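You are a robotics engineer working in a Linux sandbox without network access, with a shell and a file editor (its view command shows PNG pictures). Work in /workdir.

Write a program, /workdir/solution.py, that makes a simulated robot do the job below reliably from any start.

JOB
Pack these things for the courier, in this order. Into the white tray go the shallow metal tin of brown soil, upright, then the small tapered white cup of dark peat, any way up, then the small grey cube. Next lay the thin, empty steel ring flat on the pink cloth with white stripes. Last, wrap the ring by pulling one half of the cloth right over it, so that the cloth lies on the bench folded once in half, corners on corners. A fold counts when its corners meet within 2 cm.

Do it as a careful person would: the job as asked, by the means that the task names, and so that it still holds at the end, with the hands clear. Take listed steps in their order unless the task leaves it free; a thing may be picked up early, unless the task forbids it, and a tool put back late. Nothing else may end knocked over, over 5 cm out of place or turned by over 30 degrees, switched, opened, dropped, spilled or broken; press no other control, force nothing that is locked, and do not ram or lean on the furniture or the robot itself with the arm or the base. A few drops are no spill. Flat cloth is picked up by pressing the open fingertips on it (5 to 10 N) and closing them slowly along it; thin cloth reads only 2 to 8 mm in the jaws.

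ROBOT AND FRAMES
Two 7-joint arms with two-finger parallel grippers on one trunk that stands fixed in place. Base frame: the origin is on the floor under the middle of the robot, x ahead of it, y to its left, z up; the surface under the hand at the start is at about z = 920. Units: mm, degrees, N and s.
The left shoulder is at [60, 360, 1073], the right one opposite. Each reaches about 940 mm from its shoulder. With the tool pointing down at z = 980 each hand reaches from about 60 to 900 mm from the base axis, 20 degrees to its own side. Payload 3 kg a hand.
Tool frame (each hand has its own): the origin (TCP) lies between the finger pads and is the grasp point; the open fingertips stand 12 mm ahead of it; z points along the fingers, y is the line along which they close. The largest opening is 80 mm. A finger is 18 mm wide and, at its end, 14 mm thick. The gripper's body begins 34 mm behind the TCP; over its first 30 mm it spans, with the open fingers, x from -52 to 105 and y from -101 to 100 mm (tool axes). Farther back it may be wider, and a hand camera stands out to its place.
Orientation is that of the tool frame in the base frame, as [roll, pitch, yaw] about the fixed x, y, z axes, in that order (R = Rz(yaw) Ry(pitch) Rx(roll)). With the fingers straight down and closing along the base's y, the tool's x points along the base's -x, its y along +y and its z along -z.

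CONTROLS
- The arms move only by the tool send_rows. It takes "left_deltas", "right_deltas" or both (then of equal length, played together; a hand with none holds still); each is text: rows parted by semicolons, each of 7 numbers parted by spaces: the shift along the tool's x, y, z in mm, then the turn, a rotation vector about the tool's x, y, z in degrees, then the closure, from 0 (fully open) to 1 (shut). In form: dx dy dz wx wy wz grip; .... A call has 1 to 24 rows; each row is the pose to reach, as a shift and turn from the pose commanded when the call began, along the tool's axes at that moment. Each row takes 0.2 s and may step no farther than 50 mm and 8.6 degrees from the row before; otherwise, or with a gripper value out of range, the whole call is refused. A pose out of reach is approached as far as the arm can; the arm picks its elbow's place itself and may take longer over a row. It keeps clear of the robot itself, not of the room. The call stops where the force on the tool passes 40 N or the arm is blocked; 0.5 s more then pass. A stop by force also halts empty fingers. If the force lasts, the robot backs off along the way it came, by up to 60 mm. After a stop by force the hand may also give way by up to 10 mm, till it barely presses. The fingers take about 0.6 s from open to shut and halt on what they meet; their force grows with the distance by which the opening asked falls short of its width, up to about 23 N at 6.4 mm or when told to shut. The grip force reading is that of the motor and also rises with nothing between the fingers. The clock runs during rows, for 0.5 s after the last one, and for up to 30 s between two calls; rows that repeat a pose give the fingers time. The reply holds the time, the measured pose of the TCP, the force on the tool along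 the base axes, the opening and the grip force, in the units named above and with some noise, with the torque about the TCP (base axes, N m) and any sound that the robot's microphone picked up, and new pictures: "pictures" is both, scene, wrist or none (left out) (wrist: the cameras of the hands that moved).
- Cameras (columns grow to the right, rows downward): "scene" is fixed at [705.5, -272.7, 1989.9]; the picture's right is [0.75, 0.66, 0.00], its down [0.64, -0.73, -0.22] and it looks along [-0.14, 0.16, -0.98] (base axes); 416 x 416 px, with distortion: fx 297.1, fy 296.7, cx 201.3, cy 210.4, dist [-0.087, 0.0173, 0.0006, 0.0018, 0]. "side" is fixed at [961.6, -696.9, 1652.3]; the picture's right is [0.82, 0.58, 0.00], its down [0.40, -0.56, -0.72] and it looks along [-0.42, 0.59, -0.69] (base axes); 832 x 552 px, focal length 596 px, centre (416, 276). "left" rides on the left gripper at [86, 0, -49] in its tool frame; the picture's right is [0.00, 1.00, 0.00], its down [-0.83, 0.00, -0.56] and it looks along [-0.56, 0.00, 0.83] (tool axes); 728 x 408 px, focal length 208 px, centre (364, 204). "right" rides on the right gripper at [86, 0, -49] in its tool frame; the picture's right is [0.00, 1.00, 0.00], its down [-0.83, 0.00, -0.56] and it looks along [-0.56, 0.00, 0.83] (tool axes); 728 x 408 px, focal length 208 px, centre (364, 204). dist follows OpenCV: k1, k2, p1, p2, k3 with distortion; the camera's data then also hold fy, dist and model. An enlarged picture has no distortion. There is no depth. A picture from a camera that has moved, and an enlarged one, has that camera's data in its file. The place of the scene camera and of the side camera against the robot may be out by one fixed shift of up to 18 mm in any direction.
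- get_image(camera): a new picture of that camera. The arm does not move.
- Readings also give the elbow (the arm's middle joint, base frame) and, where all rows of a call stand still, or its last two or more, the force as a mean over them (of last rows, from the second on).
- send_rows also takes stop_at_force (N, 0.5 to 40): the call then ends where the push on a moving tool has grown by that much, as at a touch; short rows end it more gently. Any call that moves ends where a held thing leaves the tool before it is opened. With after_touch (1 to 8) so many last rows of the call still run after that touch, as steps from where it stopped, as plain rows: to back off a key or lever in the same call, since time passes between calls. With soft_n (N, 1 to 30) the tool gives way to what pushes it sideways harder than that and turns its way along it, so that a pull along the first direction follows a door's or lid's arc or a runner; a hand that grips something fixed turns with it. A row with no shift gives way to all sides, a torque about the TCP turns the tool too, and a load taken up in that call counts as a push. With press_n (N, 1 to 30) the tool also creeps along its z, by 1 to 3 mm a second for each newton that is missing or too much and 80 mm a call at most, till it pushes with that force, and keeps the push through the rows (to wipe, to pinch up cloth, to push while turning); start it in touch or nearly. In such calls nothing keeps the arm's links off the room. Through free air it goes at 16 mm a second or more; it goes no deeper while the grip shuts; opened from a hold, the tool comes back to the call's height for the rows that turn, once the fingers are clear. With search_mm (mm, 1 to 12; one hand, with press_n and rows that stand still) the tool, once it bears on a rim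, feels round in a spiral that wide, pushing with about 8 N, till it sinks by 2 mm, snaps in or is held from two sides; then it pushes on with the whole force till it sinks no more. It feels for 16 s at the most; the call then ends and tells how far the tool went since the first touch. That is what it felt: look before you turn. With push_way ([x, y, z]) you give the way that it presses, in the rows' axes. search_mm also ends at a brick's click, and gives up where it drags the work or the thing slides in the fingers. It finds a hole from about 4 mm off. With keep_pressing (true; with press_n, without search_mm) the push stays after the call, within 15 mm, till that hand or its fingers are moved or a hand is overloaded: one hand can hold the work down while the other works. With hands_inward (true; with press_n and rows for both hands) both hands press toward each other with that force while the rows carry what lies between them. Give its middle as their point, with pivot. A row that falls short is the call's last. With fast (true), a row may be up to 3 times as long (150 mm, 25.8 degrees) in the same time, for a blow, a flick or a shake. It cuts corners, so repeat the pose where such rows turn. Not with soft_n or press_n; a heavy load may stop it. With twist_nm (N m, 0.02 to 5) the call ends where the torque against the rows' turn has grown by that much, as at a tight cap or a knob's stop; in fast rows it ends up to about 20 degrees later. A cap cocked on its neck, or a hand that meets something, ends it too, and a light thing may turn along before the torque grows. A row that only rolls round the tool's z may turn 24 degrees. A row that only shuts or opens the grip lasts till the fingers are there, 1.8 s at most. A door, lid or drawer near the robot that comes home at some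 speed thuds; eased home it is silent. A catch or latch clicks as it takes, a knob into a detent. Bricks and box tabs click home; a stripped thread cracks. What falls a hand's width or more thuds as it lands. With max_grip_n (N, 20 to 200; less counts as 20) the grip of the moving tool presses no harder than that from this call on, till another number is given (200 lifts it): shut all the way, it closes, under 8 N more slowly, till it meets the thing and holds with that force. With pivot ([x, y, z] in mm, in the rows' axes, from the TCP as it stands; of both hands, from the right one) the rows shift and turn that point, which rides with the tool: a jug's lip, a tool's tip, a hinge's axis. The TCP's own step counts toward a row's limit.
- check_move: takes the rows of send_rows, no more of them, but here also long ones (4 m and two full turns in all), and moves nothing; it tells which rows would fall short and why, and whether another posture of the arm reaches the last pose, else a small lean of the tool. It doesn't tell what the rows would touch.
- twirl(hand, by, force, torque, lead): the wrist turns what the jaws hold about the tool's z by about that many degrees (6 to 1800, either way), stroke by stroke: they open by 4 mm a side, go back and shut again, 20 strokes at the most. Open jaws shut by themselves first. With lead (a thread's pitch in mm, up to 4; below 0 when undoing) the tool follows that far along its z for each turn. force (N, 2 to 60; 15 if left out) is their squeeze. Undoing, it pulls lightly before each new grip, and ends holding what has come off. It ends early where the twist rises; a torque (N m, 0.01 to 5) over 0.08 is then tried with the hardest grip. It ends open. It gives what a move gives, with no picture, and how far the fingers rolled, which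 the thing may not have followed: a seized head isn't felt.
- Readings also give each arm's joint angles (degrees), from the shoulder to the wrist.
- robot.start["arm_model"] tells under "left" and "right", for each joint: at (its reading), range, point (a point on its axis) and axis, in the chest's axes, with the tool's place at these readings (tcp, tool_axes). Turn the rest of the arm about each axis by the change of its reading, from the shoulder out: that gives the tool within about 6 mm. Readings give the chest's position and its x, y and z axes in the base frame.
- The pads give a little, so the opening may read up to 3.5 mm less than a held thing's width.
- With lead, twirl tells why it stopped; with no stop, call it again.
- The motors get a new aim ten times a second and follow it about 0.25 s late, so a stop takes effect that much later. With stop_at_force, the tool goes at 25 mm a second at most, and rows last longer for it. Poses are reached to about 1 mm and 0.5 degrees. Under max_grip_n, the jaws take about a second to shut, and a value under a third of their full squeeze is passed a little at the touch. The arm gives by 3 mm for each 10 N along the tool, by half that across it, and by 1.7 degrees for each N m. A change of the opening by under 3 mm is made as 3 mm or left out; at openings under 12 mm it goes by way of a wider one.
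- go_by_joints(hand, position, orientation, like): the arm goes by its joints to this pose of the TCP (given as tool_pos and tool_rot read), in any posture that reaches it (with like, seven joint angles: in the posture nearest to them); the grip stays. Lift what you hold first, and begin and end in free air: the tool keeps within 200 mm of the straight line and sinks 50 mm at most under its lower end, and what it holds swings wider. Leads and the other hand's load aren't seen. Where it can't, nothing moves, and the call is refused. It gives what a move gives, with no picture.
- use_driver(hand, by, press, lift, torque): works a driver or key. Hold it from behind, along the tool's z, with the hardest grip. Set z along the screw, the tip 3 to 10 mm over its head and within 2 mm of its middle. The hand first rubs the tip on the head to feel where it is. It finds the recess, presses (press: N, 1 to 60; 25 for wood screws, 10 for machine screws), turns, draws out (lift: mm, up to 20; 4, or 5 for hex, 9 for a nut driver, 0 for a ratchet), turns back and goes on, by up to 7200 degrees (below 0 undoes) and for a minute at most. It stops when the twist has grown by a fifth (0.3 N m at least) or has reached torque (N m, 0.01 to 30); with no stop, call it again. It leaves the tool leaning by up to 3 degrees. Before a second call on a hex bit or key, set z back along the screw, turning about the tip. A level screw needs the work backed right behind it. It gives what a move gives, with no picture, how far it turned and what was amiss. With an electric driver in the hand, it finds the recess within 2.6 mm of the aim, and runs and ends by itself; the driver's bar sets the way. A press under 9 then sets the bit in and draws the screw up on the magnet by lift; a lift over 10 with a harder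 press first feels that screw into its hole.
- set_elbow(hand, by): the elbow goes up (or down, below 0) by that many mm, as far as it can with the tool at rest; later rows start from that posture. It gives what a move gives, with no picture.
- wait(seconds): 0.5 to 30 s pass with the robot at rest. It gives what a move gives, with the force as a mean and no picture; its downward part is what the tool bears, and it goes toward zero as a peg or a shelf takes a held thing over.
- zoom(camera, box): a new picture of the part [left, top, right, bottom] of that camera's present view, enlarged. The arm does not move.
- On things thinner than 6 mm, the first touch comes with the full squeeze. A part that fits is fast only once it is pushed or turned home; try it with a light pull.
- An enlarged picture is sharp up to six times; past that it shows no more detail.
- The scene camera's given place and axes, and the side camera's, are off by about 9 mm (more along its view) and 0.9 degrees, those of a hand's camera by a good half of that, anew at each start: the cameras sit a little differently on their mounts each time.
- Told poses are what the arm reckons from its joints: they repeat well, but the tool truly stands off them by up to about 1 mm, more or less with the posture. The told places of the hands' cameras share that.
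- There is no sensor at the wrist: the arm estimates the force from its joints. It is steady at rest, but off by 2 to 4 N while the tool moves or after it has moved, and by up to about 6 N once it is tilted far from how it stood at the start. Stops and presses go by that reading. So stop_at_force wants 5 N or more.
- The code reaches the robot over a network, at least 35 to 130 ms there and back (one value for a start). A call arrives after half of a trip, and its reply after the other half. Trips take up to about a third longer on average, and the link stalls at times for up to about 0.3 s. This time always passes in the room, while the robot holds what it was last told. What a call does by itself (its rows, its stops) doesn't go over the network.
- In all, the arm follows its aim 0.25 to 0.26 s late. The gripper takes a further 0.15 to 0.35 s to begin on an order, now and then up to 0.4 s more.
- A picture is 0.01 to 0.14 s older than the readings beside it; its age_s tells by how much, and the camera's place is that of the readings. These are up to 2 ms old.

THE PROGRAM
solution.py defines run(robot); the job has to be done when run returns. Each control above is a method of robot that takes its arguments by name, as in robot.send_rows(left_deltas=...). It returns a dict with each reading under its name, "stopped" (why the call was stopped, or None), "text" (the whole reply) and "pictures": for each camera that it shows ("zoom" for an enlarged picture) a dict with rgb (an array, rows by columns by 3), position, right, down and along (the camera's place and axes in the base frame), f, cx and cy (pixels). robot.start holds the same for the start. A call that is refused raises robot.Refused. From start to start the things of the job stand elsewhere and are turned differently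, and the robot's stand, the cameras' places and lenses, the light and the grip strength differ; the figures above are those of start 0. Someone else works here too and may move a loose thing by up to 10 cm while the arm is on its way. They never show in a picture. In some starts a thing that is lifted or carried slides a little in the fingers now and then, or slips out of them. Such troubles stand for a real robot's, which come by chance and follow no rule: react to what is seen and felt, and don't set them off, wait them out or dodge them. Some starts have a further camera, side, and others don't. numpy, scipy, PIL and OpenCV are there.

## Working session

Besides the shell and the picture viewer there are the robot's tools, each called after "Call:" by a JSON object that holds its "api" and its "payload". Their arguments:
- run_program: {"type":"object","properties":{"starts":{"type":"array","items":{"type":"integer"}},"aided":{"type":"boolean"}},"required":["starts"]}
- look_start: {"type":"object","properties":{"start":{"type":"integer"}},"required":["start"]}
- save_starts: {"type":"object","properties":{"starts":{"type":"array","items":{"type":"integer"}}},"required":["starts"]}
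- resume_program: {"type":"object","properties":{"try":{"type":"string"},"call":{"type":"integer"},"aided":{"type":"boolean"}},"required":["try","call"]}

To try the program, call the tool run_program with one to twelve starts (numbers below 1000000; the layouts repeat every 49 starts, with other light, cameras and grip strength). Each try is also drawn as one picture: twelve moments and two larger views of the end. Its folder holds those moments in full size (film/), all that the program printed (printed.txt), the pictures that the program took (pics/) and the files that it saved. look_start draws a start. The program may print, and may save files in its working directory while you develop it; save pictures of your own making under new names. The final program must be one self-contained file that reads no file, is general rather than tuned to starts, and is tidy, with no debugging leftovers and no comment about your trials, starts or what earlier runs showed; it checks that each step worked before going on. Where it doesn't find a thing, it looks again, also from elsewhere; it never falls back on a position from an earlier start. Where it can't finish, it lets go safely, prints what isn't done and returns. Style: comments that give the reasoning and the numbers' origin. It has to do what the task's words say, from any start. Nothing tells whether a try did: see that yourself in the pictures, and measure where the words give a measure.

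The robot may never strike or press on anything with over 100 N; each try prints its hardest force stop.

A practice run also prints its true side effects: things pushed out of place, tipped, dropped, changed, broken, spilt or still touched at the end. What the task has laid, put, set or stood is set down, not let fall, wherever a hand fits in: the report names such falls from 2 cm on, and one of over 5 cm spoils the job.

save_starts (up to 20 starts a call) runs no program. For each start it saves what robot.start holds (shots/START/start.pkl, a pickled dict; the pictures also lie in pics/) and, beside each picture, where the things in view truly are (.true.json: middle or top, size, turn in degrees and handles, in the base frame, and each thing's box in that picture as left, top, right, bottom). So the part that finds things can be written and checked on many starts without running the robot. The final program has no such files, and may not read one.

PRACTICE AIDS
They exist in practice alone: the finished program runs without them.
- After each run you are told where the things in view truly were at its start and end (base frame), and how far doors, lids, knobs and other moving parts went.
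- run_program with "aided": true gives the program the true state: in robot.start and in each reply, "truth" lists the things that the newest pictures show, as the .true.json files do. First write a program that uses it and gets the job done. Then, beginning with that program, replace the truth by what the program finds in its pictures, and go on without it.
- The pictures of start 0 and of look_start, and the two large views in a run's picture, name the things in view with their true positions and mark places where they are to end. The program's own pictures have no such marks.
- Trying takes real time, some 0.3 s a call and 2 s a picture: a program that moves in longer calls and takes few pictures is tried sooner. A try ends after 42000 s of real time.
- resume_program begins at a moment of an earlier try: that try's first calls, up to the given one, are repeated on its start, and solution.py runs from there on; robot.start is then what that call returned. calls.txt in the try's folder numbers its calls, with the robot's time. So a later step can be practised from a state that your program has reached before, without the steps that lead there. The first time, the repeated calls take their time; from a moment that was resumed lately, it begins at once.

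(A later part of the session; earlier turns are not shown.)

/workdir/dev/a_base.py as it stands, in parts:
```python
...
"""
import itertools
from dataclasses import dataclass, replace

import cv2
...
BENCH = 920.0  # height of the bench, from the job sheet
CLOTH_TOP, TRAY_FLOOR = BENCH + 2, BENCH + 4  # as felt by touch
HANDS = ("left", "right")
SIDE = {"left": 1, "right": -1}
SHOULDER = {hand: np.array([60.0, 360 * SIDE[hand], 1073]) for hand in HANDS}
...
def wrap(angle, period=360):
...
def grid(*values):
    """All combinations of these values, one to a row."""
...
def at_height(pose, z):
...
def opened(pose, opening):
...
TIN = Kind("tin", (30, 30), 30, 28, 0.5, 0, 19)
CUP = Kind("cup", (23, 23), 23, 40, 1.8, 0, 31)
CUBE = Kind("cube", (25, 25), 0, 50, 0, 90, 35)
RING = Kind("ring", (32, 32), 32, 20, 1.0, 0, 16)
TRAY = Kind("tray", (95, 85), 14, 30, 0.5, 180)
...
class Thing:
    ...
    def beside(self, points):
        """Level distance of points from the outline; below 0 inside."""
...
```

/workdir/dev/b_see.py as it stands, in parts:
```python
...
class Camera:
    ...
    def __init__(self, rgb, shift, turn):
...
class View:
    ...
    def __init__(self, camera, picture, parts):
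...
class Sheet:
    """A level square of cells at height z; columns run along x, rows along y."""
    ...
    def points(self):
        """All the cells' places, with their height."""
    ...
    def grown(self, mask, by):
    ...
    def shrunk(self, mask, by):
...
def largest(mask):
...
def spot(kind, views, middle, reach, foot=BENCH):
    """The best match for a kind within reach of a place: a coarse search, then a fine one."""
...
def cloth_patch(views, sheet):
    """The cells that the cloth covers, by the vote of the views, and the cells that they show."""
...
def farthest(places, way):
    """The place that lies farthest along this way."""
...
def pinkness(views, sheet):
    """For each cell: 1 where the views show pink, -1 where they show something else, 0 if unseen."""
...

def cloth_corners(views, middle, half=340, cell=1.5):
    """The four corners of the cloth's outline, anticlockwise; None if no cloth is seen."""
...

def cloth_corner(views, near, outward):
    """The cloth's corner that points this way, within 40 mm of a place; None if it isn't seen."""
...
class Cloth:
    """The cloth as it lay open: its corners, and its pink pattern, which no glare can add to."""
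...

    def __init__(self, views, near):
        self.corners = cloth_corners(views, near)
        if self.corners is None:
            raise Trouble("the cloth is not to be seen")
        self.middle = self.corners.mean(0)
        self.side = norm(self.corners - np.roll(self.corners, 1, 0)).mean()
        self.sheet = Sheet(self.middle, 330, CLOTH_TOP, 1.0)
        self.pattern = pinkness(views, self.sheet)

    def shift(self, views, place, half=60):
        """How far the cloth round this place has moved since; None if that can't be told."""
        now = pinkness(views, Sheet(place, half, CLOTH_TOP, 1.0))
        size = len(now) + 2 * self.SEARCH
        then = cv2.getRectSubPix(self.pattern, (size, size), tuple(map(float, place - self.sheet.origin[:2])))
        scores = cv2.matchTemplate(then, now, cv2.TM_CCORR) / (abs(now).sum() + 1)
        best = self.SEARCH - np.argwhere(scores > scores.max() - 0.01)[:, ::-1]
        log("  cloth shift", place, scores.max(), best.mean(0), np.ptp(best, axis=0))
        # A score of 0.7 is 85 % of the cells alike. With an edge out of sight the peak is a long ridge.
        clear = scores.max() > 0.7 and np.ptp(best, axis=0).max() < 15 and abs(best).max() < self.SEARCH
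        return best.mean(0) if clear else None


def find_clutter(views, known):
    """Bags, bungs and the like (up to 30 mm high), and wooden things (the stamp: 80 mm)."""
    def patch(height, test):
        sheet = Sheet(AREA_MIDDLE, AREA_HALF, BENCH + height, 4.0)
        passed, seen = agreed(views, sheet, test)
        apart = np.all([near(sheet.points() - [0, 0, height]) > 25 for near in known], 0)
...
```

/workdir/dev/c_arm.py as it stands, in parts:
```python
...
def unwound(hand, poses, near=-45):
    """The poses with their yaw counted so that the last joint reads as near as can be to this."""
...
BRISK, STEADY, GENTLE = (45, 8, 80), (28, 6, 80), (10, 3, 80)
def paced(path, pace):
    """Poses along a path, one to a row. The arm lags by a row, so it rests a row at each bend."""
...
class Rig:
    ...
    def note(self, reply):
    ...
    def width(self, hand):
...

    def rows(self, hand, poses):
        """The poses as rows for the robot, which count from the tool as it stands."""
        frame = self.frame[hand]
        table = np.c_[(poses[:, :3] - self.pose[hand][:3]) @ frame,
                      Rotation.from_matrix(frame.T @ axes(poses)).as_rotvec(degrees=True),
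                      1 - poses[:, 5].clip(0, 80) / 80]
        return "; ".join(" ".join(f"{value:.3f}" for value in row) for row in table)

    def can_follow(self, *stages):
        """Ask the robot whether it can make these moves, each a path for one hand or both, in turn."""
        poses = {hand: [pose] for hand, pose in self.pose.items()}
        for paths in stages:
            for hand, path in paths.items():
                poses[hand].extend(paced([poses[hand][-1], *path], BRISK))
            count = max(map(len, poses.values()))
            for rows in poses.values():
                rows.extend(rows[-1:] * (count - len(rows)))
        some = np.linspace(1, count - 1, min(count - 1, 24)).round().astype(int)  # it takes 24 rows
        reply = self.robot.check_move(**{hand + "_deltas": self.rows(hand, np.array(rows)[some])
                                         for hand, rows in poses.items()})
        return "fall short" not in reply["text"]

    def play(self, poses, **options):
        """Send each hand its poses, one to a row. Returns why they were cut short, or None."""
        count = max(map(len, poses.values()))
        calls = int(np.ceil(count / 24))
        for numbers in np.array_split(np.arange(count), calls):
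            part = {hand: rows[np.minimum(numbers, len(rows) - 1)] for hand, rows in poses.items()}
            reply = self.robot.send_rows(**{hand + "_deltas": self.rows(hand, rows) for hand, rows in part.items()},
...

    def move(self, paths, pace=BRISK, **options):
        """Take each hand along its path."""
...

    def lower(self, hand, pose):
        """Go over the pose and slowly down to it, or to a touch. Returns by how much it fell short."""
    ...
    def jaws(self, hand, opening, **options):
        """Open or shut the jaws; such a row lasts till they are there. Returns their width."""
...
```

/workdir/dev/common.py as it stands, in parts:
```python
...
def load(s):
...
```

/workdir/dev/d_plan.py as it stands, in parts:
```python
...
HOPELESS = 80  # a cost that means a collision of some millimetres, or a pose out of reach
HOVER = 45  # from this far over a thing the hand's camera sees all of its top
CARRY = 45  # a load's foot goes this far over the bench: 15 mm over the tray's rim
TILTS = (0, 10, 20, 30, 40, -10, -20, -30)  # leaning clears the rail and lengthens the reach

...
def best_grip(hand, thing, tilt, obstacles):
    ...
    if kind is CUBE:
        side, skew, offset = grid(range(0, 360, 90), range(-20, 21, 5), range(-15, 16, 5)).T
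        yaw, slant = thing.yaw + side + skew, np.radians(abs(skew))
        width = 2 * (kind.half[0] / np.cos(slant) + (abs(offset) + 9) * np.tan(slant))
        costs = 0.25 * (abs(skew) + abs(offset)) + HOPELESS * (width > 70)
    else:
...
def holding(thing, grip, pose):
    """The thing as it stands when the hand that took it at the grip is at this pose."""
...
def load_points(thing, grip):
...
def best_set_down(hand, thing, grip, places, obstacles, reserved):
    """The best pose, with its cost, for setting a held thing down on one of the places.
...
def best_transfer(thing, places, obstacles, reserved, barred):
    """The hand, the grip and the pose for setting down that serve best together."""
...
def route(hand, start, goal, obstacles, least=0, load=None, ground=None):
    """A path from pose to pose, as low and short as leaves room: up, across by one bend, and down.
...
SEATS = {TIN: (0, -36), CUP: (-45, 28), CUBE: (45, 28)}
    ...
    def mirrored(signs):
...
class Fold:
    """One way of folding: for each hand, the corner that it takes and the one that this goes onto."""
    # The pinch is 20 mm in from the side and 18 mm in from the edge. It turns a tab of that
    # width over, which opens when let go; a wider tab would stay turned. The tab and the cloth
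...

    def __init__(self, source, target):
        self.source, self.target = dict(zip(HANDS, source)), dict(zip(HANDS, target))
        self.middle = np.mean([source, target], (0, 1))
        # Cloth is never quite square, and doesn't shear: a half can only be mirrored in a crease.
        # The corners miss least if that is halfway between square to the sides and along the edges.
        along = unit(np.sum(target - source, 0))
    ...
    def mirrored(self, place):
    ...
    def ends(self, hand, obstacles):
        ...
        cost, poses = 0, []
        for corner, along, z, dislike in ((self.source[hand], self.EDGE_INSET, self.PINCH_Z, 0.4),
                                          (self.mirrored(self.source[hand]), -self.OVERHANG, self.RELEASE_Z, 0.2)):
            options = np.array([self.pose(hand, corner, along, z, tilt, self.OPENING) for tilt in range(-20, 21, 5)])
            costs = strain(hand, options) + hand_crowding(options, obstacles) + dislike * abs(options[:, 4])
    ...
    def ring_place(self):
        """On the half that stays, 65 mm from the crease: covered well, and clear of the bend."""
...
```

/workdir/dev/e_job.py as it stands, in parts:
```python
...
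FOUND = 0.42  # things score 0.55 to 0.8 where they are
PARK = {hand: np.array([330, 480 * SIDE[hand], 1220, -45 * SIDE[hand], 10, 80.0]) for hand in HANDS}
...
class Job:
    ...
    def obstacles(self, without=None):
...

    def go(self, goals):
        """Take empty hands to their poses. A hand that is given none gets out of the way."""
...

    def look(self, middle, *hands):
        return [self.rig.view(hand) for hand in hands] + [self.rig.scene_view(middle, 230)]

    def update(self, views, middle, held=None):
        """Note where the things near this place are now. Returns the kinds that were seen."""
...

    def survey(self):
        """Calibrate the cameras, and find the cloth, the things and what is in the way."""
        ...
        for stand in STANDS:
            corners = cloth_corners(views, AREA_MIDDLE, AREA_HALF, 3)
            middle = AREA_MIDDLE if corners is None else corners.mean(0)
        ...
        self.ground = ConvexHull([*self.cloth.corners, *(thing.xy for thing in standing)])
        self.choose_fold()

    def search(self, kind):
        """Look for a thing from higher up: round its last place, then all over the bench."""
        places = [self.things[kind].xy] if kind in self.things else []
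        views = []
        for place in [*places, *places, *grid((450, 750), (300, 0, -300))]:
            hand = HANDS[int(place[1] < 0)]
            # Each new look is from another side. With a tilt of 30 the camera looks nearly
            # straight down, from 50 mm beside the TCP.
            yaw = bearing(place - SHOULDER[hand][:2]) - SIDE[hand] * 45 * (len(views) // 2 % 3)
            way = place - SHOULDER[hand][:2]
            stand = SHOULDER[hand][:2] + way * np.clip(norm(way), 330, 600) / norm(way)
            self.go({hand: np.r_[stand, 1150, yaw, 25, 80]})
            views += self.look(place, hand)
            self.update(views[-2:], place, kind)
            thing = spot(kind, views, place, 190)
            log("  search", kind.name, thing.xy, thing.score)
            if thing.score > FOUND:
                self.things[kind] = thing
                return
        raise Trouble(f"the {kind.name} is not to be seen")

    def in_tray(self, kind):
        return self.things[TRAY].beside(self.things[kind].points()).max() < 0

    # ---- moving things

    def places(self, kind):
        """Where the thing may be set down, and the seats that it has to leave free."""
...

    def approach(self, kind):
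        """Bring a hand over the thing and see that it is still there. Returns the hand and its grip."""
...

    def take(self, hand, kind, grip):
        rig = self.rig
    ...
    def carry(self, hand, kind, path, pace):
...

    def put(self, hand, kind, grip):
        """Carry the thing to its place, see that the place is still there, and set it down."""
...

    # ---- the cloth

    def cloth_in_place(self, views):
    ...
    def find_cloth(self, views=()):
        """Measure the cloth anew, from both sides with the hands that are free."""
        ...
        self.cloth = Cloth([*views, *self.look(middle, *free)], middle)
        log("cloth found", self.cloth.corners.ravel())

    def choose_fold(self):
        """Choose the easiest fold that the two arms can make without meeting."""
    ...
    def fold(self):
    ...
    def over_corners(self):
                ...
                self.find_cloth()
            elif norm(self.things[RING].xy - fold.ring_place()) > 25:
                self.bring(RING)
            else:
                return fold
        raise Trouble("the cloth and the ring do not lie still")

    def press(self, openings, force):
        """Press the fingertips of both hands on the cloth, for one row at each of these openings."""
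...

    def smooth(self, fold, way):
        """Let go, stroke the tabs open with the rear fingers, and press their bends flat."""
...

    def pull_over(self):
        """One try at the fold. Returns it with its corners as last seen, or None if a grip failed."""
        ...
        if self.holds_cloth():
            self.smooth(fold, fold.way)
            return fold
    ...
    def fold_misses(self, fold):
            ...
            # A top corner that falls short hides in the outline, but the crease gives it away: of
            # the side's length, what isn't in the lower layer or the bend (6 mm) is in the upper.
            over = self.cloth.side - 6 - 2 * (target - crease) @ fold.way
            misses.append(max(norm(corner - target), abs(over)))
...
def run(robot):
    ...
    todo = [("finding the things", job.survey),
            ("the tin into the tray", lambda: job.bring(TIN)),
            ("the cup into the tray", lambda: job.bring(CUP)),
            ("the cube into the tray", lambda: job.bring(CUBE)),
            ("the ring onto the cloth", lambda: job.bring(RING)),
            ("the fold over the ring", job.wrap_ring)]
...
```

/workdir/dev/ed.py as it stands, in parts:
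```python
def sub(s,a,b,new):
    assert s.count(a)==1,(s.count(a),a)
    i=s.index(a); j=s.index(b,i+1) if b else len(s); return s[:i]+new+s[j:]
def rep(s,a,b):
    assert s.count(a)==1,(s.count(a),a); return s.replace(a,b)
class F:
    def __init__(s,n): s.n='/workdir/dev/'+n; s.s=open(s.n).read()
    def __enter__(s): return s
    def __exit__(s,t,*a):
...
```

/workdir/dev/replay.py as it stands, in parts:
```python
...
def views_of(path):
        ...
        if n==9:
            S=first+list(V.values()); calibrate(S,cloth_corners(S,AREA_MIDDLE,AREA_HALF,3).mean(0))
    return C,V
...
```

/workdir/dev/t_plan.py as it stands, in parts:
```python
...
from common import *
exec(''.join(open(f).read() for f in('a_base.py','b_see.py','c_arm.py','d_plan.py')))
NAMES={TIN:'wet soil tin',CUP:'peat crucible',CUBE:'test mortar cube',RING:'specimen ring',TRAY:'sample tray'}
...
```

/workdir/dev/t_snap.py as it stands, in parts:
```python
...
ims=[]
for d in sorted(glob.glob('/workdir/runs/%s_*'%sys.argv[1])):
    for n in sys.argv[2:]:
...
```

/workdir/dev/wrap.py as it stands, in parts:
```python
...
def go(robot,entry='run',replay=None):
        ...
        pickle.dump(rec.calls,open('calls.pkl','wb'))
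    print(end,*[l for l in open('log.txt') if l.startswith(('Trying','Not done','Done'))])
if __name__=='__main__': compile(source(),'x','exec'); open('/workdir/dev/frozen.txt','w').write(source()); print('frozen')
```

View /workdir/view/a.png

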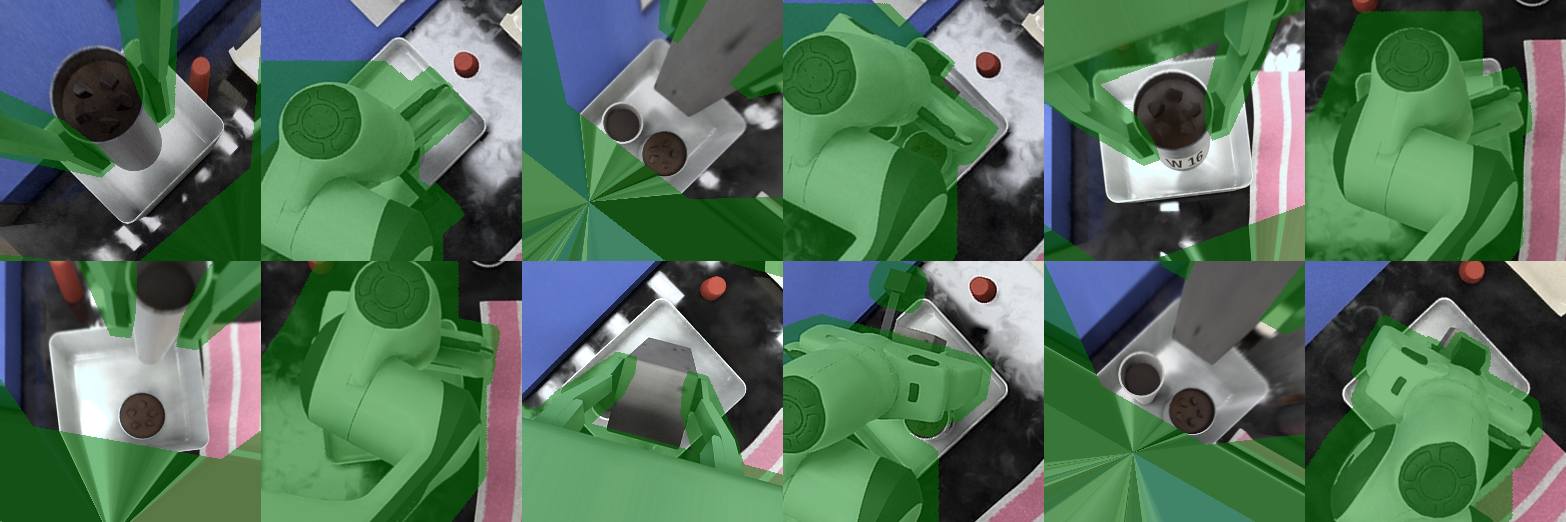

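```bash
cd /workdir/dev; cp -r /workdir/dev /workdir/data/dev_backup_28_2300; python - <<'E'
from ed import F
with F('c_arm.py') as f:
    f.sub('    def rows(self, hand, poses):','    def play(self, poses','''    def rows(self, hand, poses):
        """The poses as rows for the robot, which count from the tool as it stands."""
        frame = self.frame[hand]
        turns = Rotation.from_matrix(frame.T @ axes(poses)).as_rotvec(degrees=True)
        for before, turn in zip(turns, turns[1:]):
            if norm(turn - before) > 270:  # past half a turn, go on the same way round
                turn -= 360 * unit(turn)
        table = np.c_[(poses[:, :3] - self.pose[hand][:3]) @ frame, turns, 1 - poses[:, 5].clip(0, 80) / 80]
        return "; ".join(" ".join(f"{value:.3f}" for value in row) for row in table)

    def can_follow(self, *stages):
        """Ask the robot whether it can make these moves, each a path for one hand or both, in turn."""
        poses = {hand: [pose] for hand, pose in self.pose.items()}
        for paths in stages:
            for hand, path in paths.items():
                poses[hand].extend(paced([poses[hand][-1], *path], BRISK))
            count = max(map(len, poses.values()))
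            for rows in poses.values():
                rows.extend(rows[-1:] * (count - len(rows)))
        # The check takes 24 rows, of any length: the bends, and the rest spread evenly.
        moving = np.diff(list(poses.values()), axis=1).any(2)
        bends = 1 + np.flatnonzero((moving[:, :-1] & ~moving[:, 1:]).any(0))[:20]
        some = np.union1d(bends, np.linspace(count - 1, 1, 24 - len(bends)).round()).astype(int)
        reply = self.robot.check_move(**{hand + "_deltas": self.rows(hand, np.array(rows)[some])
                                         for hand, rows in poses.items()})
        return "fall short" not in reply["text"]

''')
with F('b_see.py') as f:
    f.sub('def cloth_corners(views','def cloth_corner(views','''def pink_cells(views, sheet):
    """The cells that the views show pink, without specks."""
    return sheet.grown(sheet.shrunk(pinkness(views, sheet) > 0, 3), 3)


def pink_corners(views, middle, half=340, cell=1.5):
    """The four corners of the cloth's pink, anticlockwise; None if no cloth is seen."""
    sheet = Sheet(middle, half, CLOTH_TOP, cell)
    places = sheet.places(largest(sheet.shrunk(sheet.grown(pink_cells(views, sheet), 12), 12)))  # stripes bridged
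    if len(places) * cell ** 2 < 130 * 130:  # more than a pink card
        return None
    yaw = cv2.minAreaRect(places.astype(np.float32))[2]
    return np.array([farthest(places, heading(yaw + 45 + 90 * i)) for i in range(4)])


''')
    f.sub('    def __init__(self, views, near):','    def shift(self, views','''    def __init__(self, views, near):
        self.pink = pink_corners(views, near)
        if self.pink is None:
            raise Trouble("the cloth is not to be seen")
        self.sheet = sheet = Sheet(self.pink.mean(0), 330, CLOTH_TOP, 1.0)
        self.pattern = pinkness(views, sheet)
        # A white stripe may run along an edge. Its median width is taken, as a glare spoils parts of it.
        hem = sheet.places(cloth_patch(views, sheet)[0] & sheet.shrunk(~sheet.grown(pink_cells(views, sheet), 12), 0)
                           | cloth_patch(views, sheet)[0] & ~sheet.shrunk(sheet.grown(pink_cells(views, sheet), 12), 12))
        self.corners = self.pink.copy()
        for ends in ([0, 1], [1, 2], [2, 3], [3, 0]):
            a, b = self.pink[ends]
            outward, along = ((hem - a) @ spin(bearing(b - a) - 90)).T
            counts = np.histogram(along[abs(outward) < 25], 10, (0, norm(b - a)))[0]
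            self.corners[ends] += np.median(counts) / (norm(b - a) / 10) * heading(bearing(b - a) - 90)
        self.middle = self.corners.mean(0)
        self.side = norm(self.corners - np.roll(self.corners, 1, 0)).mean()

    def bulge(self, views, place, outward):
        """The edges are wavy: how far the one that should pass through this place lies beyond it."""
        sheet = Sheet(place, 40, CLOTH_TOP, 1.0)
        beyond, along = ((sheet.places(pink_cells(views, sheet)) - place) @ spin(bearing(outward))).T
        beyond = beyond[abs(along) < 12]  # wider than a stripe, so that some of it is pink
        hem = ((self.corners - self.pink) @ outward).max()
        return np.clip(beyond[beyond > beyond.max() - 2].mean() + 1 + hem, -12, 12) if len(beyond) else 0.0

''')
    f.rep('''        hem = sheet.places(cloth_patch(views, sheet)[0] & sheet.shrunk(~sheet.grown(pink_cells(views, sheet), 12), 0)
                           | cloth_patch(views, sheet)[0] & ~sheet.shrunk(sheet.grown(pink_cells(views, sheet), 12), 12))
''','''        hem = sheet.places(cloth_patch(views, sheet)[0] & ~pink_body(views, sheet))
''')
    f.rep('''def pink_cells(views, sheet):
    """The cells that the views show pink, without specks."""
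    return sheet.grown(sheet.shrunk(pinkness(views, sheet) > 0, 3), 3)
''','''def pink_body(views, sheet):
    """The cells that the views show pink, without specks, and with the stripes between them."""
    pink = sheet.grown(sheet.shrunk(pinkness(views, sheet) > 0, 3), 3)
    return largest(sheet.shrunk(sheet.grown(pink, 12), 12))
''')
    f.rep("places = sheet.places(largest(sheet.shrunk(sheet.grown(pink_cells(views, sheet), 12), 12)))  # stripes bridged","places = sheet.places(pink_body(views, sheet))")
    f.rep('''        sheet = Sheet(place, 40, CLOTH_TOP, 1.0)
        beyond, along = ((sheet.places(pink_cells(views, sheet)) - place) @ spin(bearing(outward))).T
        beyond = beyond[abs(along) < 12]  # wider than a stripe, so that some of it is pink
''','''        sheet = Sheet(place, 60, CLOTH_TOP, 1.0)
        beyond, along = ((sheet.places(pink_body(views, sheet)) - place) @ spin(bearing(outward))).T
        beyond = beyond[abs(along) < 9]  # the width of a finger
''')
E
sed -i 's/cloth_corners(S,AREA/pink_corners(S,AREA/' replay.py; sed -i 's/corners = cloth_corners(views, AREA_MIDDLE/corners = pink_corners(views, AREA_MIDDLE/' e_job.py
cat > t_edge.py <<'E'
from replay import *
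import sys
for f in sys.argv[1:]:
    C,V=views_of('/workdir/data/runs/%s.pkl'%f)
    S=[V[n] for n in V if n<=9]
    K=np.array([t['own_corners'] for t in C[0][2]['truth'] if 'own_corners' in t][0])[:,:2]
    cl=Cloth(S,K.mean(0)); print(f,'err',np.array([norm(K-c).min() for c in cl.corners]),'hem',norm(cl.corners-cl.pink))
    ns=[n for n in V if n>9 and C[n][0]=='zoom' and C[n-1][0]==C[n-2][0]=='get_image'][0]
    near=[V[n] for n in (ns-2,ns-1,ns)]
    for fo in folds(cl.corners):
        for h in HANDS:
            if norm(C[ns-3][2][h+'_tool_pos'][:2]-fo.source[h])<50 and abs(wrapa(C[ns-3][2][h+'_tool_rot'][2]-180-bearing(-SIDE[h]*fo.left)))<20:
                print('  ',h,'survey/near',[np.array([cl.bulge(vs,fo.source[h]-s*SIDE[h]*fo.left,-fo.way) for s in (10,20,30,40,50,60)]) for vs in (S,near)])
E
python t_edge.py 012_23 013_0 013_12 013_16 008_1
```

```text
012_23 err [2.5 0.5 0.4 2.5] hem [11.7  0.2  0.3 11.7]
   left survey/near [array([1.9, 1.8, 1.8, 2.2, 2.1, 2.8]), array([1. , 0.9, 1.8, 1.7, 1.3, 2.8])]
   right survey/near [array([2.7, 2.8, 1.8, 1.9, 0.2, 0.9]), array([ 0. , -0.2, -0.2, -0.2, -0.7, -0.3])]
013_0 err [3.  1.2 1.7 2.6] hem [10.6  0.3  0.2 10.6]
   left survey/near [array([2.4, 2.2, 1.7, 1.7, 1.7, 1.6]), array([ 0.1,  0.1, -0.6, -0.5, -0.6, -0.8])]
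   right survey/near [array([3. , 3.1, 2.7, 2.6, 3.1, 3.7]), array([1.6, 1.9, 1.7, 1.7, 1.6, 2.1])]
013_12 err [4.2 1.8 1.9 3.1] hem [10.8  0.3  0.4 10.8]
   left survey/near [array([2.8, 2.8, 2.9, 2.8, 2.3, 4.3]), array([1.5, 2.2, 2.2, 2.8, 2.5, 3.6])]
   right survey/near [array([2.2, 2. , 2. , 2. , 1. , 1.1]), array([ 1.5,  1.5,  1.4,  0.8, -0.2,  0.2])]
013_16 err [3.3 1.7 0.4 3. ] hem [11.   0.2  0.3 11. ]
   left survey/near [array([2.9, 3.5, 3.6, 4.2, 3.9, 4.9]), array([2.8, 2.8, 2.8, 3.5, 3.1, 4.2])]
   right survey/near [array([2.8, 2.8, 2.7, 2.2, 1.9, 1.6]), array([2.7, 2.7, 2.1, 2.2, 1.2, 1.4])]
008_1 err [4.2 0.5 0.4 2.8] hem [10.9  0.2  0.3 10.9]
   left survey/near [array([2.6, 2.6, 2.8, 2.5, 2.3, 3.8]), array([-0.2,  0.8,  0.8,  0.7,  1.1,  1.9])]
   right survey/near [array([2.6, 2.7, 2.4, 1.9, 1. , 0.7]), array([2.7, 2.8, 1.8, 1.9, 1.1, 0.8])]
```

```bash
cd /workdir/dev; cat > t_edge2.py <<'E'
from replay import *
import sys
for f in sys.argv[1:]:
    C,V=views_of('/workdir/data/runs/%s.pkl'%f)
    S=[V[n] for n in V if n<=9]
    K=np.array([t['own_corners'] for t in C[0][2]['truth'] if 'own_corners' in t][0])[:,:2]
    cl=Cloth(S,K.mean(0)); K=np.array([K[norm(K-c).argmin()] for c in cl.corners]); print(f,cl.side,norm(K-np.roll(K,1,0)))
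    for i in range(4):
        a,b=cl.corners[i],cl.corners[(i+1)%4]; u=unit(b-a); o=heading(bearing(u)-90)
        print('  edge way %4.0f hem %4.1f'%(bearing(o),((cl.corners-cl.pink)@o).max()),'true-est',np.array([(K[i]-a)@o,(K[(i+1)%4]-b)@o]),'bulge',np.array([cl.bulge(S,a+s*u,o) for s in (15,30,45,60)]),np.array([cl.bulge(S,b-s*u,o) for s in (60,45,30,15)]))
E
python t_edge2.py 012_23 013_0 013_34 008_1
```

```text
012_23 302.81606663580135 [304.1 302.  304.1 303. ]
  edge way  179 hem  0.2 true-est [2.3 0.1] bulge [ 1.4  0.6 -1.8 -7. ] [-4.  -2.5  0.4  1.3]
  edge way  -92 hem  0.0 true-est [ 0.5 -0.3] bulge [2.3 1.5 0.9 0.6] [2.5 1.2 1.5 1.5]
  edge way   -1 hem  0.4 true-est [ 0.3 -2.5] bulge [2.9 2.7 1.8 1.4] [2.9 1.6 1.9 1.9]
  edge way   89 hem 11.7 true-est [0.5 1. ] bulge [ 1.  -0.2 -3.  -4.3] [-2.6 -1.  -0.6  1.4]
013_0 300.59225165872095 [303.4 301.9 304.2 302.6]
  edge way  134 hem  0.3 true-est [2.1 0.7] bulge [ 1.8  0.3 -2.4 -7. ] [-3.2 -0.3  1.6  2.8]
  edge way -137 hem  0.0 true-est [1.  1.2] bulge [2.3 1.6 1.3 1.2] [3.8 3.1 3.1 3.1]
  edge way  -46 hem  0.4 true-est [ 1.1 -0.9] bulge [3.4 3.2 2.2 2.5] [4.8 3.2 3.4 3.4]
  edge way   43 hem 10.6 true-est [2.4 2.1] bulge [ 2.2  0.8 -2.1 -3.4] [-1.4 -0.2  0.5  2.7]
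013_34 303.80585616470916 [304.1 302.  304.1 303. ]
  edge way  179 hem  0.2 true-est [ 0.8 -0.5] bulge [ 2.3  1.5 -1.5 -6.2] [-3.  -0.3  1.   2.2]
  edge way  -92 hem  0.0 true-est [-0.3 -0. ] bulge [1.5 0.5 0.5 0.4] [2.5 1.8 1.5 1.6]
  edge way   -1 hem  0.3 true-est [ 0.6 -2.4] bulge [3.  3.3 2.6 2.5] [3.6 2.4 2.6 1.8]
  edge way   88 hem 11.9 true-est [ 0.3 -0.6] bulge [ 1.2  0.1 -2.2 -3.8] [-2.7 -1.7 -1.3  0.7]
008_1 302.0298211126314 [304.1 302.  304.1 303. ]
  edge way  179 hem  0.2 true-est [3.8 0.1] bulge [ 2.2  1.6 -1.6 -6. ] [-3.8 -1.4  0.7  1.4]
  edge way  -92 hem  0.0 true-est [ 0.5 -0.3] bulge [2.5 2.5 1.5 1.5] [3.5 2.5 2.5 2.3]
  edge way   -1 hem  0.4 true-est [ 0.3 -2.5] bulge [2.9 2.5 1.7 1.7] [2.8 2.3 2.6 2.7]
  edge way   89 hem 10.9 true-est [1.3 1.8] bulge [ 0.9 -0.8 -3.  -4.9] [-2.5 -1.4 -0.5  1.6]
```

```bash
cd /workdir/dev; python - <<'E'
from ed import F
with F('b_see.py') as f:
    f.rep("beyond.max() - 2].mean() + 1 + hem","beyond.max() - 2].mean() + hem")
with F('d_plan.py') as f:
    f.rep("TILTS = (0, 10, 20, 30, 40, -10, -20, -30)","TILTS = (0, 10, 20, 30, 40, -10, -15, -20, -30)")
    f.rep("range(-20, 21, 5), range(-15, 16, 5)).T","range(-20, 21, 5), range(-20, 21, 5)).T")
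    f.sub('    # The pinch is 20 mm in from the side','    def __init__(self, source','''    # The jaws close across the edge. The outer fingertip has to stand 0 to 7 mm on the cloth: with
    # less the cloth pleats, with more the tab that the pinch turns over won't open again.
    OPENING, EDGE_INSET = 28, 17
    SIDE_INSET = 30  # nearer to the side, the corner curls over
    # The fingertips, 12 mm below the TCP, pinch on the cloth, and let go high enough for the tab to
    # drop out. The cloth that hangs from them then lays the pinched spot 36 mm ahead of the TCP.
    PINCH_Z, RELEASE_Z, LEAD = CLOTH_TOP + 12, CLOTH_TOP + 25, 36
    ARC = 105  # the free half is 135 mm long; a lower arc leaves it slack, so the other half lies still

''')
    f.rep('''        self.middle = np.mean([source, target], (0, 1))
''','''        self.middle = np.mean([source, target], (0, 1))
        self.inset = dict.fromkeys(HANDS, self.EDGE_INSET)  # of the pinch, from the corner
''')
    f.rep('''        for corner, along, z, dislike in ((self.source[hand], self.EDGE_INSET, self.PINCH_Z, 0.4),
                                          (self.mirrored(self.source[hand]), -self.OVERHANG, self.RELEASE_Z, 0.2)):
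''','''        source, inset = self.source[hand], self.inset[hand]
        for corner, along, z, dislike in ((source, inset, self.PINCH_Z, 0.4),
                                          (self.mirrored(source), -inset - self.LEAD, self.RELEASE_Z, 0.2)):
''')
with F('e_job.py') as f:
    f.sub('    def go(self, goals):','    def look(self','''    def ways(self, goals):
        """The moves, one after another, that take the hands to these poses without their meeting."""
        rig = self.rig
        for least in (0, 150):
            paths = {hand: route(hand, rig.pose[hand], goal, self.obstacles(), least) for hand, goal in goals.items()}
            singly = [{hand: path} for hand, path in paths.items()]
            for stages in [[paths]] + [singly, singly[::-1]] * (len(paths) - 1):
                if rig.can_follow(*stages):
                    return stages
        raise Trouble("the arms find no way there")

    def go(self, goals):
        """Take empty hands to their poses. A hand that is given none gets out of the way."""
        rig = self.rig
        goals = {hand: unwound(hand, goals.get(hand, PARK[hand])) for hand in sorted(HANDS, key=goals.__contains__)}
        for _ in range(3):
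            left = {hand: goal for hand, goal in goals.items() if abs(goal - rig.pose[hand]).max() > 5}
            if not left or all(rig.tried(stage) for stage in self.ways(left)):
                return
        raise Trouble("the arms are held up on their way")

    def carry_route(self, hand, kind, load, start, end, before=()):
        """The lowest way that the arm can follow with a load, from one pose to just over another."""
        above = opened(at_height(end, end[2] + CARRY - (kind is not RING) * (TRAY_FLOOR - BENCH)), 0)
        for least in (0, 60, 100, 150):
            path = route(hand, start, above, self.obstacles(kind), least, load, self.ground)
            if self.rig.can_follow({hand: [*before, start, *path, end]}):
                return path
        raise Trouble(f"the arm finds no way for the {kind.name}")

''')
    f.sub('    def update(self','    def survey(self','''    def note(self, thing):
        """Keep a thing's place. What lies in the tray goes along with it."""
        tray = self.things.get(TRAY)
        inside = tray and {kind: other for kind, other in {**self.things, thing.kind: thing}.items()
                           if kind is not TRAY and tray.beside(other.xy) < 0}
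        if inside and thing.kind is TRAY:
            turn = wrap(thing.yaw - tray.yaw, TRAY.period)
            for kind, other in inside.items():
                self.things[kind] = replace(other, xy=thing.xy + spin(turn) @ (other.xy - tray.xy), yaw=other.yaw + turn)
        self.things[thing.kind] = replace(thing, foot=TRAY_FLOOR if thing.kind in (inside or ()) else BENCH)

    def update(self, views, middle, held=None):
        """Note where the things near this place are now. Returns the kinds that were seen."""
        seen = []
        for kind in sorted(self.things, key=lambda kind: kind is not TRAY):
            old = self.things[kind]
            if kind is not held and old.beside(middle) < 200:
                new = spot(kind, views, old.xy, 125, old.foot)
                log("  update", kind.name, new.xy, new.yaw, new.score, new.xy - old.xy)
                if new.score > FOUND:
                    self.note(new)
                # A thing that is half hidden matches half as well, but then still best where it was.
                if new.score > FOUND or new.score > FOUND / 2 and norm(new.xy - old.xy) < 8:
                    seen.append(kind)
        return seen

''')
    f.rep("        self.choose_fold()\n","")
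    f.sub('    def search(self','    # ---- moving things','''    def search(self, kind):
        """Look for a thing from higher up: round its last place, then all over the bench."""
        places = [self.things[kind].xy] if kind in self.things else []
        views = []
        for number, place in enumerate([*places, *places, *grid((450, 750), (300, 0, -300))]):
            hand = HANDS[int(place[1] < 0)]
            # Each new look is from another side. With a tilt of 25 the camera looks nearly
            # straight down, from 60 mm beside the TCP.
            way = place - SHOULDER[hand][:2]
            stand = SHOULDER[hand][:2] + way * np.clip(norm(way), 330, 600) / norm(way)
            with suppress(Trouble):
                self.go({hand: np.r_[stand, 1150, bearing(way) - SIDE[hand] * 45 * (number % 3), 25, 80]})
            views += self.look(place, hand)
            self.update(views[-2:], place, kind)
            thing = spot(kind, views, place, 190)
            log("  search", kind.name, thing.xy, thing.score)
            if thing.score > FOUND:
                return self.note(thing)
        raise Trouble(f"the {kind.name} is not to be seen")

    def in_place(self, kind):
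        thing = self.things[kind]
        if kind is RING:
            return norm(thing.xy - self.fold().ring_place()) < 20
        return self.things[TRAY].beside(thing.points()).max() < 0

''')
    f.sub('    def approach(self','    def take(self','''    def approach(self, kind, failed):
        """Bring a hand over the thing and see that it is still there. Returns the hand and its grip.

        Grips that the arm can't make are added to the failed ones.
        """
        for _ in range(10):
            planned = self.things[kind]
            places, reserved = self.places(kind)
            barred = [(hand, grip[4]) for hand, grip in failed if planned.beside(grip) < 0]
            hand, grip, end = best_transfer(planned, places, self.obstacles(kind), reserved, barred)
            log("approach", kind.name, hand, grip, end)
            try:
                self.go({hand: at_height(grip, planned.foot + kind.height + HOVER)})
                self.carry_route(hand, kind, load_points(planned, grip), at_height(grip, grip[2] + CARRY), end, [grip])
            except Trouble:
                failed.append((hand, grip))
                continue
            if kind not in self.update(self.look(planned.xy, hand), planned.xy):
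                self.search(kind)
                continue
            thing = self.things[kind]
            shift = np.r_[thing.xy - planned.xy, 0, wrap(thing.yaw - planned.yaw, kind.period or 360), 0, 0]
            if abs(shift).max() < 8:
                return hand, grip + shift
        raise Trouble(f"could not get over the {kind.name}")

''')
    f.sub('    def put(self','    # ---- the cloth','''    def see_place(self, hand, kind, grip):
        """With a load in the hand, see where its place is now."""
        here = self.rig.pose[hand][:2].copy()
        views = self.look(here, hand)
        seen = self.update(views, here, kind)
        if kind is RING and not self.cloth_in_place(views):
            self.find_cloth(views)
        elif kind is not RING and TRAY not in seen:  # the arm hides it: step back for a clear view
            self.carry_to(hand, kind, grip)
            self.update(self.look(here, hand), here, kind)
            return False
        return True

    def carry_to(self, hand, kind, pose):
        rig = self.rig
        self.carry(hand, kind, self.carry_route(hand, kind, rig.load[hand], rig.pose[hand], pose), STEADY)

    def put(self, hand, kind, grip):
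        """Carry the thing to its place, see that the place is still there, and set it down."""
        rig, thing = self.rig, self.things[kind]
        stepped_back = False
        for _ in range(6):
            places, reserved = self.places(kind)
            pose = best_set_down(hand, thing, grip, places, self.obstacles(kind), reserved)[1]
            if pose is None:
                raise Trouble(f"there is no room to set the {kind.name} down")
            log("put", pose)
            self.carry_to(hand, kind, pose)
            views = self.look(pose[:2], hand)
            seen = self.update(views, pose[:2], kind)
            if kind is RING and not self.cloth_in_place(views):
                self.find_cloth(views)
            elif kind is not RING and TRAY not in seen and not stepped_back:
                self.carry_to(hand, kind, grip)  # the arm hides the tray: step back for a clear view
                stepped_back = TRAY in self.update(self.look(pose[:2], hand), pose[:2], kind)
                continue
            if norm(self.places(kind)[0].mean(0) - places.mean(0)) > 5:
                stepped_back = False
                continue
            above = rig.pose[hand].copy()
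            short = rig.lower(hand, opened(at_height(pose, pose[2] - 1), 0))
            log("short", short)
            if rig.width(hand) < kind.half[0]:
                raise Trouble(f"the {kind.name} slipped out of the fingers")
            if short < 18:  # it may have slid down in the fingers; the tray's rim is 26 mm high
                self.note(holding(thing, grip, pose))
                return self.release(hand, kind, pose[5])
            self.carry(hand, kind, [above], GENTLE)
        raise Trouble(f"the place for the {kind.name} is not clear")

    def release(self, hand, kind, opening):
        rig = self.rig
        rig.jaws(hand, opening, max_grip_n=200)
        rig.load[hand] = None
        self.rise(hand, kind)

    def rise(self, hand, kind):
        pose = self.rig.pose[hand]
        self.rig.move({hand: [at_height(pose, max(pose[2], BENCH + kind.height + HOVER + 10))]}, (15, 3, 80))

    def recover(self, hand, kind, grip):
        """After a trouble: set down what the hand still holds where it came from, and draw back."""
        rig = self.rig
        if rig.load[hand] is not None and rig.width(hand) > kind.half[0]:
            with suppress(Trouble):
                self.carry(hand, kind, [at_height(rig.pose[hand], max(grip[2] + CARRY, rig.pose[hand][2]))], GENTLE)
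                self.carry_to(hand, kind, grip)
                rig.lower(hand, opened(grip, 0))
            if rig.width(hand) > kind.half[0] and rig.pose[hand][2] > grip[2] + 18:
                raise Trouble(f"the {kind.name} can't be set back")
        if rig.load[hand] is not None:
            self.note(replace(self.things[kind], xy=rig.pose[hand][:2].copy()))
        if rig.width(hand) < kind.half[0]:  # empty jaws open only once they are clear of the thing
            self.rise(hand, kind)
        self.release(hand, kind, grip[5])

    def bring(self, kind):
        """One step of the packing: do it, look at the result, and do it again if need be."""
        for needed in (TRAY, kind):
            if needed not in self.things:
                self.search(needed)
        failed = []
        for _ in range(8):
            if self.in_place(kind):
                return
            hand, grip = self.approach(kind, failed)
            try:
                self.take(hand, kind, grip)
                self.put(hand, kind, grip)
            except Trouble as trouble:
                print(f"Trying again: {trouble}.")
                if self.rig.load[hand] is None or self.rig.width(hand) > kind.half[0]:  # it did not just slip
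                    failed.append((hand, grip))
                self.recover(hand, kind, grip)
                self.search(kind)
                continue
            place = self.things[kind].xy
            seen = self.update(self.look(place, hand), place)
            if kind not in seen:
                self.search(kind)
            elif kind is not RING and TRAY not in seen:
                self.search(TRAY)
        if not self.in_place(kind):
            raise Trouble(f"the {kind.name} would not stay where it was put")

    def pack(self, kind):
        """Put a thing into the tray, after any that should be there already and isn't."""
        for earlier in list(SEATS)[:list(SEATS).index(kind) + 1]:
            self.bring(earlier)

    def lay_ring(self):
        self.choose_fold()
        self.bring(RING)

''')
    f.sub('    def see_place(self','    def carry_to(self','')
    f.rep('''            elif norm(self.things[RING].xy - fold.ring_place()) > 25:
                self.bring(RING)
            else:
                return fold
''','''            elif not self.in_place(RING):
                self.bring(RING)
            else:
                for hand in HANDS:
                    edge = fold.pose(hand, fold.source[hand], 0, 0, 0, 0)[:2]
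                    fold.inset[hand] -= self.cloth.bulge(views, edge, -fold.way)
                log("insets", fold.inset)
                return fold
''')
    f.sub('    def smooth(self','    def pull_over(self','''    def smooth(self, fold):
        """Let go, stroke the tabs open with the rear fingers, and press their bends flat."""
        rig = self.rig
        start = {hand: rig.pose[hand].copy() for hand in HANDS}

        def move(pace, *points):
            rig.move({hand: [np.r_[pose[:2] + along * fold.way, CLOTH_TOP + 12 + up, pose[3:5], opening]
                             for along, up, opening in points] for hand, pose in start.items()}, pace)

        # The rear fingertip goes from 20 mm behind the TCP to near the bend, 7 mm over the lower layer.
        move((10, 3, 12), (0, 13, 40))
        move((14, 3, 30), (0, 7, 40), (47, 7, 40), (47, 31, 40))
        move((14, 3, 15), (fold.LEAD, 31, 40), (fold.LEAD, 31, 0), (fold.LEAD, 3, 0))
        self.press([0] * 4, 7)
        move((20, 3, 30), (fold.LEAD, 66, 0))
        move(STEADY, (fold.LEAD, 66, 30))

''')
    f.rep("self.smooth(fold, fold.way)","self.smooth(fold)")
    f.rep('''            over = self.cloth.side - 6 - 2 * (target - crease) @ fold.way''','''            over = self.cloth.side - 10 - 2 * (target - crease) @ fold.way''')
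    f.rep("the bend (6 mm)","the bend (10 mm)")
    f.rep('''            ("the tin into the tray", lambda: job.bring(TIN)),
            ("the cup into the tray", lambda: job.bring(CUP)),
            ("the cube into the tray", lambda: job.bring(CUBE)),
            ("the ring onto the cloth", lambda: job.bring(RING)),''','''            ("the tin into the tray", lambda: job.pack(TIN)),
            ("the cup into the tray", lambda: job.pack(CUP)),
            ("the cube into the tray", lambda: job.pack(CUBE)),
            ("the ring onto the cloth", job.lay_ring),''')
with F('c_arm.py') as f:
    f.sub('    def move(self, paths','    def lower(self','''    def tried(self, paths, pace=BRISK):
        """Take each hand along its path. Returns whether they got there."""
        return not self.play({hand: paced([self.pose[hand], *path], pace) for hand, path in paths.items()})

    def move(self, paths, pace=BRISK):
        if not self.tried(paths, pace):
            raise Trouble(f"a move was cut short ({self.reading['stopped'] or 'out of reach'})")

''')
with F('a_base.py') as f:
    f.rep("import itertools\n","import itertools\nfrom contextlib import suppress\n")
E
python wrap.py; cat > ../solution.py <<'E'
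import sys; sys.path.insert(0,'/workdir/dev')
import wrap
def run(robot):
    wrap.go(robot)
E
python t_plan.py 34 27 28 29 21 16 35
```

```text
frozen
34 |l t10 o0 s242 g37/14 |l t0 o0 s294 g55/15 |l t-15 o20 s182 g6/11 FOLD [0. 0.] way 179 [0. 0. 0. 0.] |l t0 o0 s669 g36/64
27 |l t0 o0 s386 g33/14 |r t0 o0 s384 g64/15 |l t-10 o20 s195 g13/10 FOLD [0. 1.] way -1 [0. 0. 0. 0.] |r t0 o0 s673 g26/86
28 |l t0 o0 s364 g39/14 |l t0 o0 s349 g99/16 |l t-10 o20 s221 g17/12 FOLD [0. 1.] way -1 [0. 0. 0. 0.] |r t10 o0 s684 g99/68
29 |l t0 o0 s265 g31/14 |l t0 o0 s472 g34/15 |l t0 o20 s219 g14/7 FOLD [0. 1.] way -1 [0. 0. 0. 0.] |r t10 o0 s685 g99/99
21 |r t30 o0 s544 g8/12 |l t0 o0 s363 g36/15 |l t0 o20 s221 g11/7 FOLD [0. 1.] way -1 [0. 0. 0. 0.] |r t20 o0 s679 g99/90
16 |l t0 o0 s579 g17/13 |l t0 o0 s491 g50/15 |l t-20 o20 s522 g14/6 FOLD [0. 0. 0. 2.] way 134 [0. 0. 0. 0.] |r t0 o0 s548 g37/99
35 |l t0 o0 s492 g23/14 |l t0 o0 s453 g48/15 |l t0 o10 s574 g15/12 FOLD [0. 0. 0. 5.] way 134 [0. 0. 0. 0.] |r t0 o0 s580 g99/99
```

```bash
cd /workdir/dev; python - <<'E'
from ed import F
with F('d_plan.py') as f:
    f.rep("costs = 0.25 * (abs(skew) + abs(offset)) + HOPELESS * (width > 70)","costs = 0.25 * (abs(skew) + abs(offset)) + 5 * (abs(offset) > 15) + HOPELESS * (width > 70)")
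E
python wrap.py; python t_plan.py 34 27 28 16; cat > rep.py <<'E'
"""Short report on a batch: python rep.py 018"""
import sys,glob,pickle,shutil,numpy as np,os
np.set_printoptions(precision=0,suppress=True,linewidth=200)
for d in sorted(glob.glob('/workdir/runs/%s_*'%sys.argv[1])):
    s=int(d.split('start')[1]); L=open(d+'/log.txt').read().split('\n')
    print('==',s,'(layout %d)'%(s%49),'done',sum(l.startswith('Done') for l in L),'calls',max([0]+[int(l.split()[0][1:]) for l in L if l.startswith('    #')]),[l for l in L if l.startswith('wall')])
    for l in L:
        if l.startswith(('Trying','Not done','Traceback','insets','  over','widths','short','cloth found')) or 'Error' in l or 'fall short' in l or 'stopped' in l or 'out of reach' in l:
            if l.startswith('short') and float(l.split()[1])<3: continue
            if l.startswith('widths') and min(eval(l[7:]))>1.4: continue
            print('   ',l.replace('np.float64','')[:170])
    if os.path.exists(d+'/calls.pkl'):
        shutil.copy(d+'/calls.pkl','/workdir/data/runs/%s_%d.pkl'%(sys.argv[1],s))
        C=pickle.load(open(d+'/calls.pkl','rb')); K=[t['own_corners'] for c in C for t in c[2].get('truth',[]) if 'own_corners' in t]
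        if K:
            K=np.array(K[-1]); P=min([[(0,1),(2,3)],[(0,2),(1,3)],[(0,3),(1,2)]],key=lambda p:sum(np.linalg.norm(K[a]-K[b]) for a,b in p))
            print('    TRUE MISS',[(K[a]-K[b],round(np.linalg.norm(K[a]-K[b]),1)) for a,b in P].__repr__().replace('array','').replace('np.float64',''))
E
```

```text
frozen
34 |l t10 o0 s242 g37/14 |l t0 o0 s294 g55/15 |l t-20 o15 s177 g7/12 FOLD [0. 0.] way 179 [0. 0. 0. 0.] |l t0 o0 s669 g36/64
27 |l t0 o0 s386 g33/14 |r t0 o0 s384 g64/15 |l t-10 o15 s199 g8/12 FOLD [0. 1.] way -1 [0. 0. 0. 0.] |r t0 o0 s673 g26/86
28 |l t0 o0 s364 g39/14 |l t0 o0 s349 g99/16 |l t-10 o15 s225 g12/12 FOLD [0. 1.] way -1 [0. 0. 0. 0.] |r t10 o0 s684 g99/68
16 |l t0 o0 s579 g17/13 |l t0 o0 s491 g50/15 |l t-20 o15 s524 g9/11 FOLD [0. 0. 0. 2.] way 134 [0. 0. 0. 0.] |r t0 o0 s548 g37/99
```

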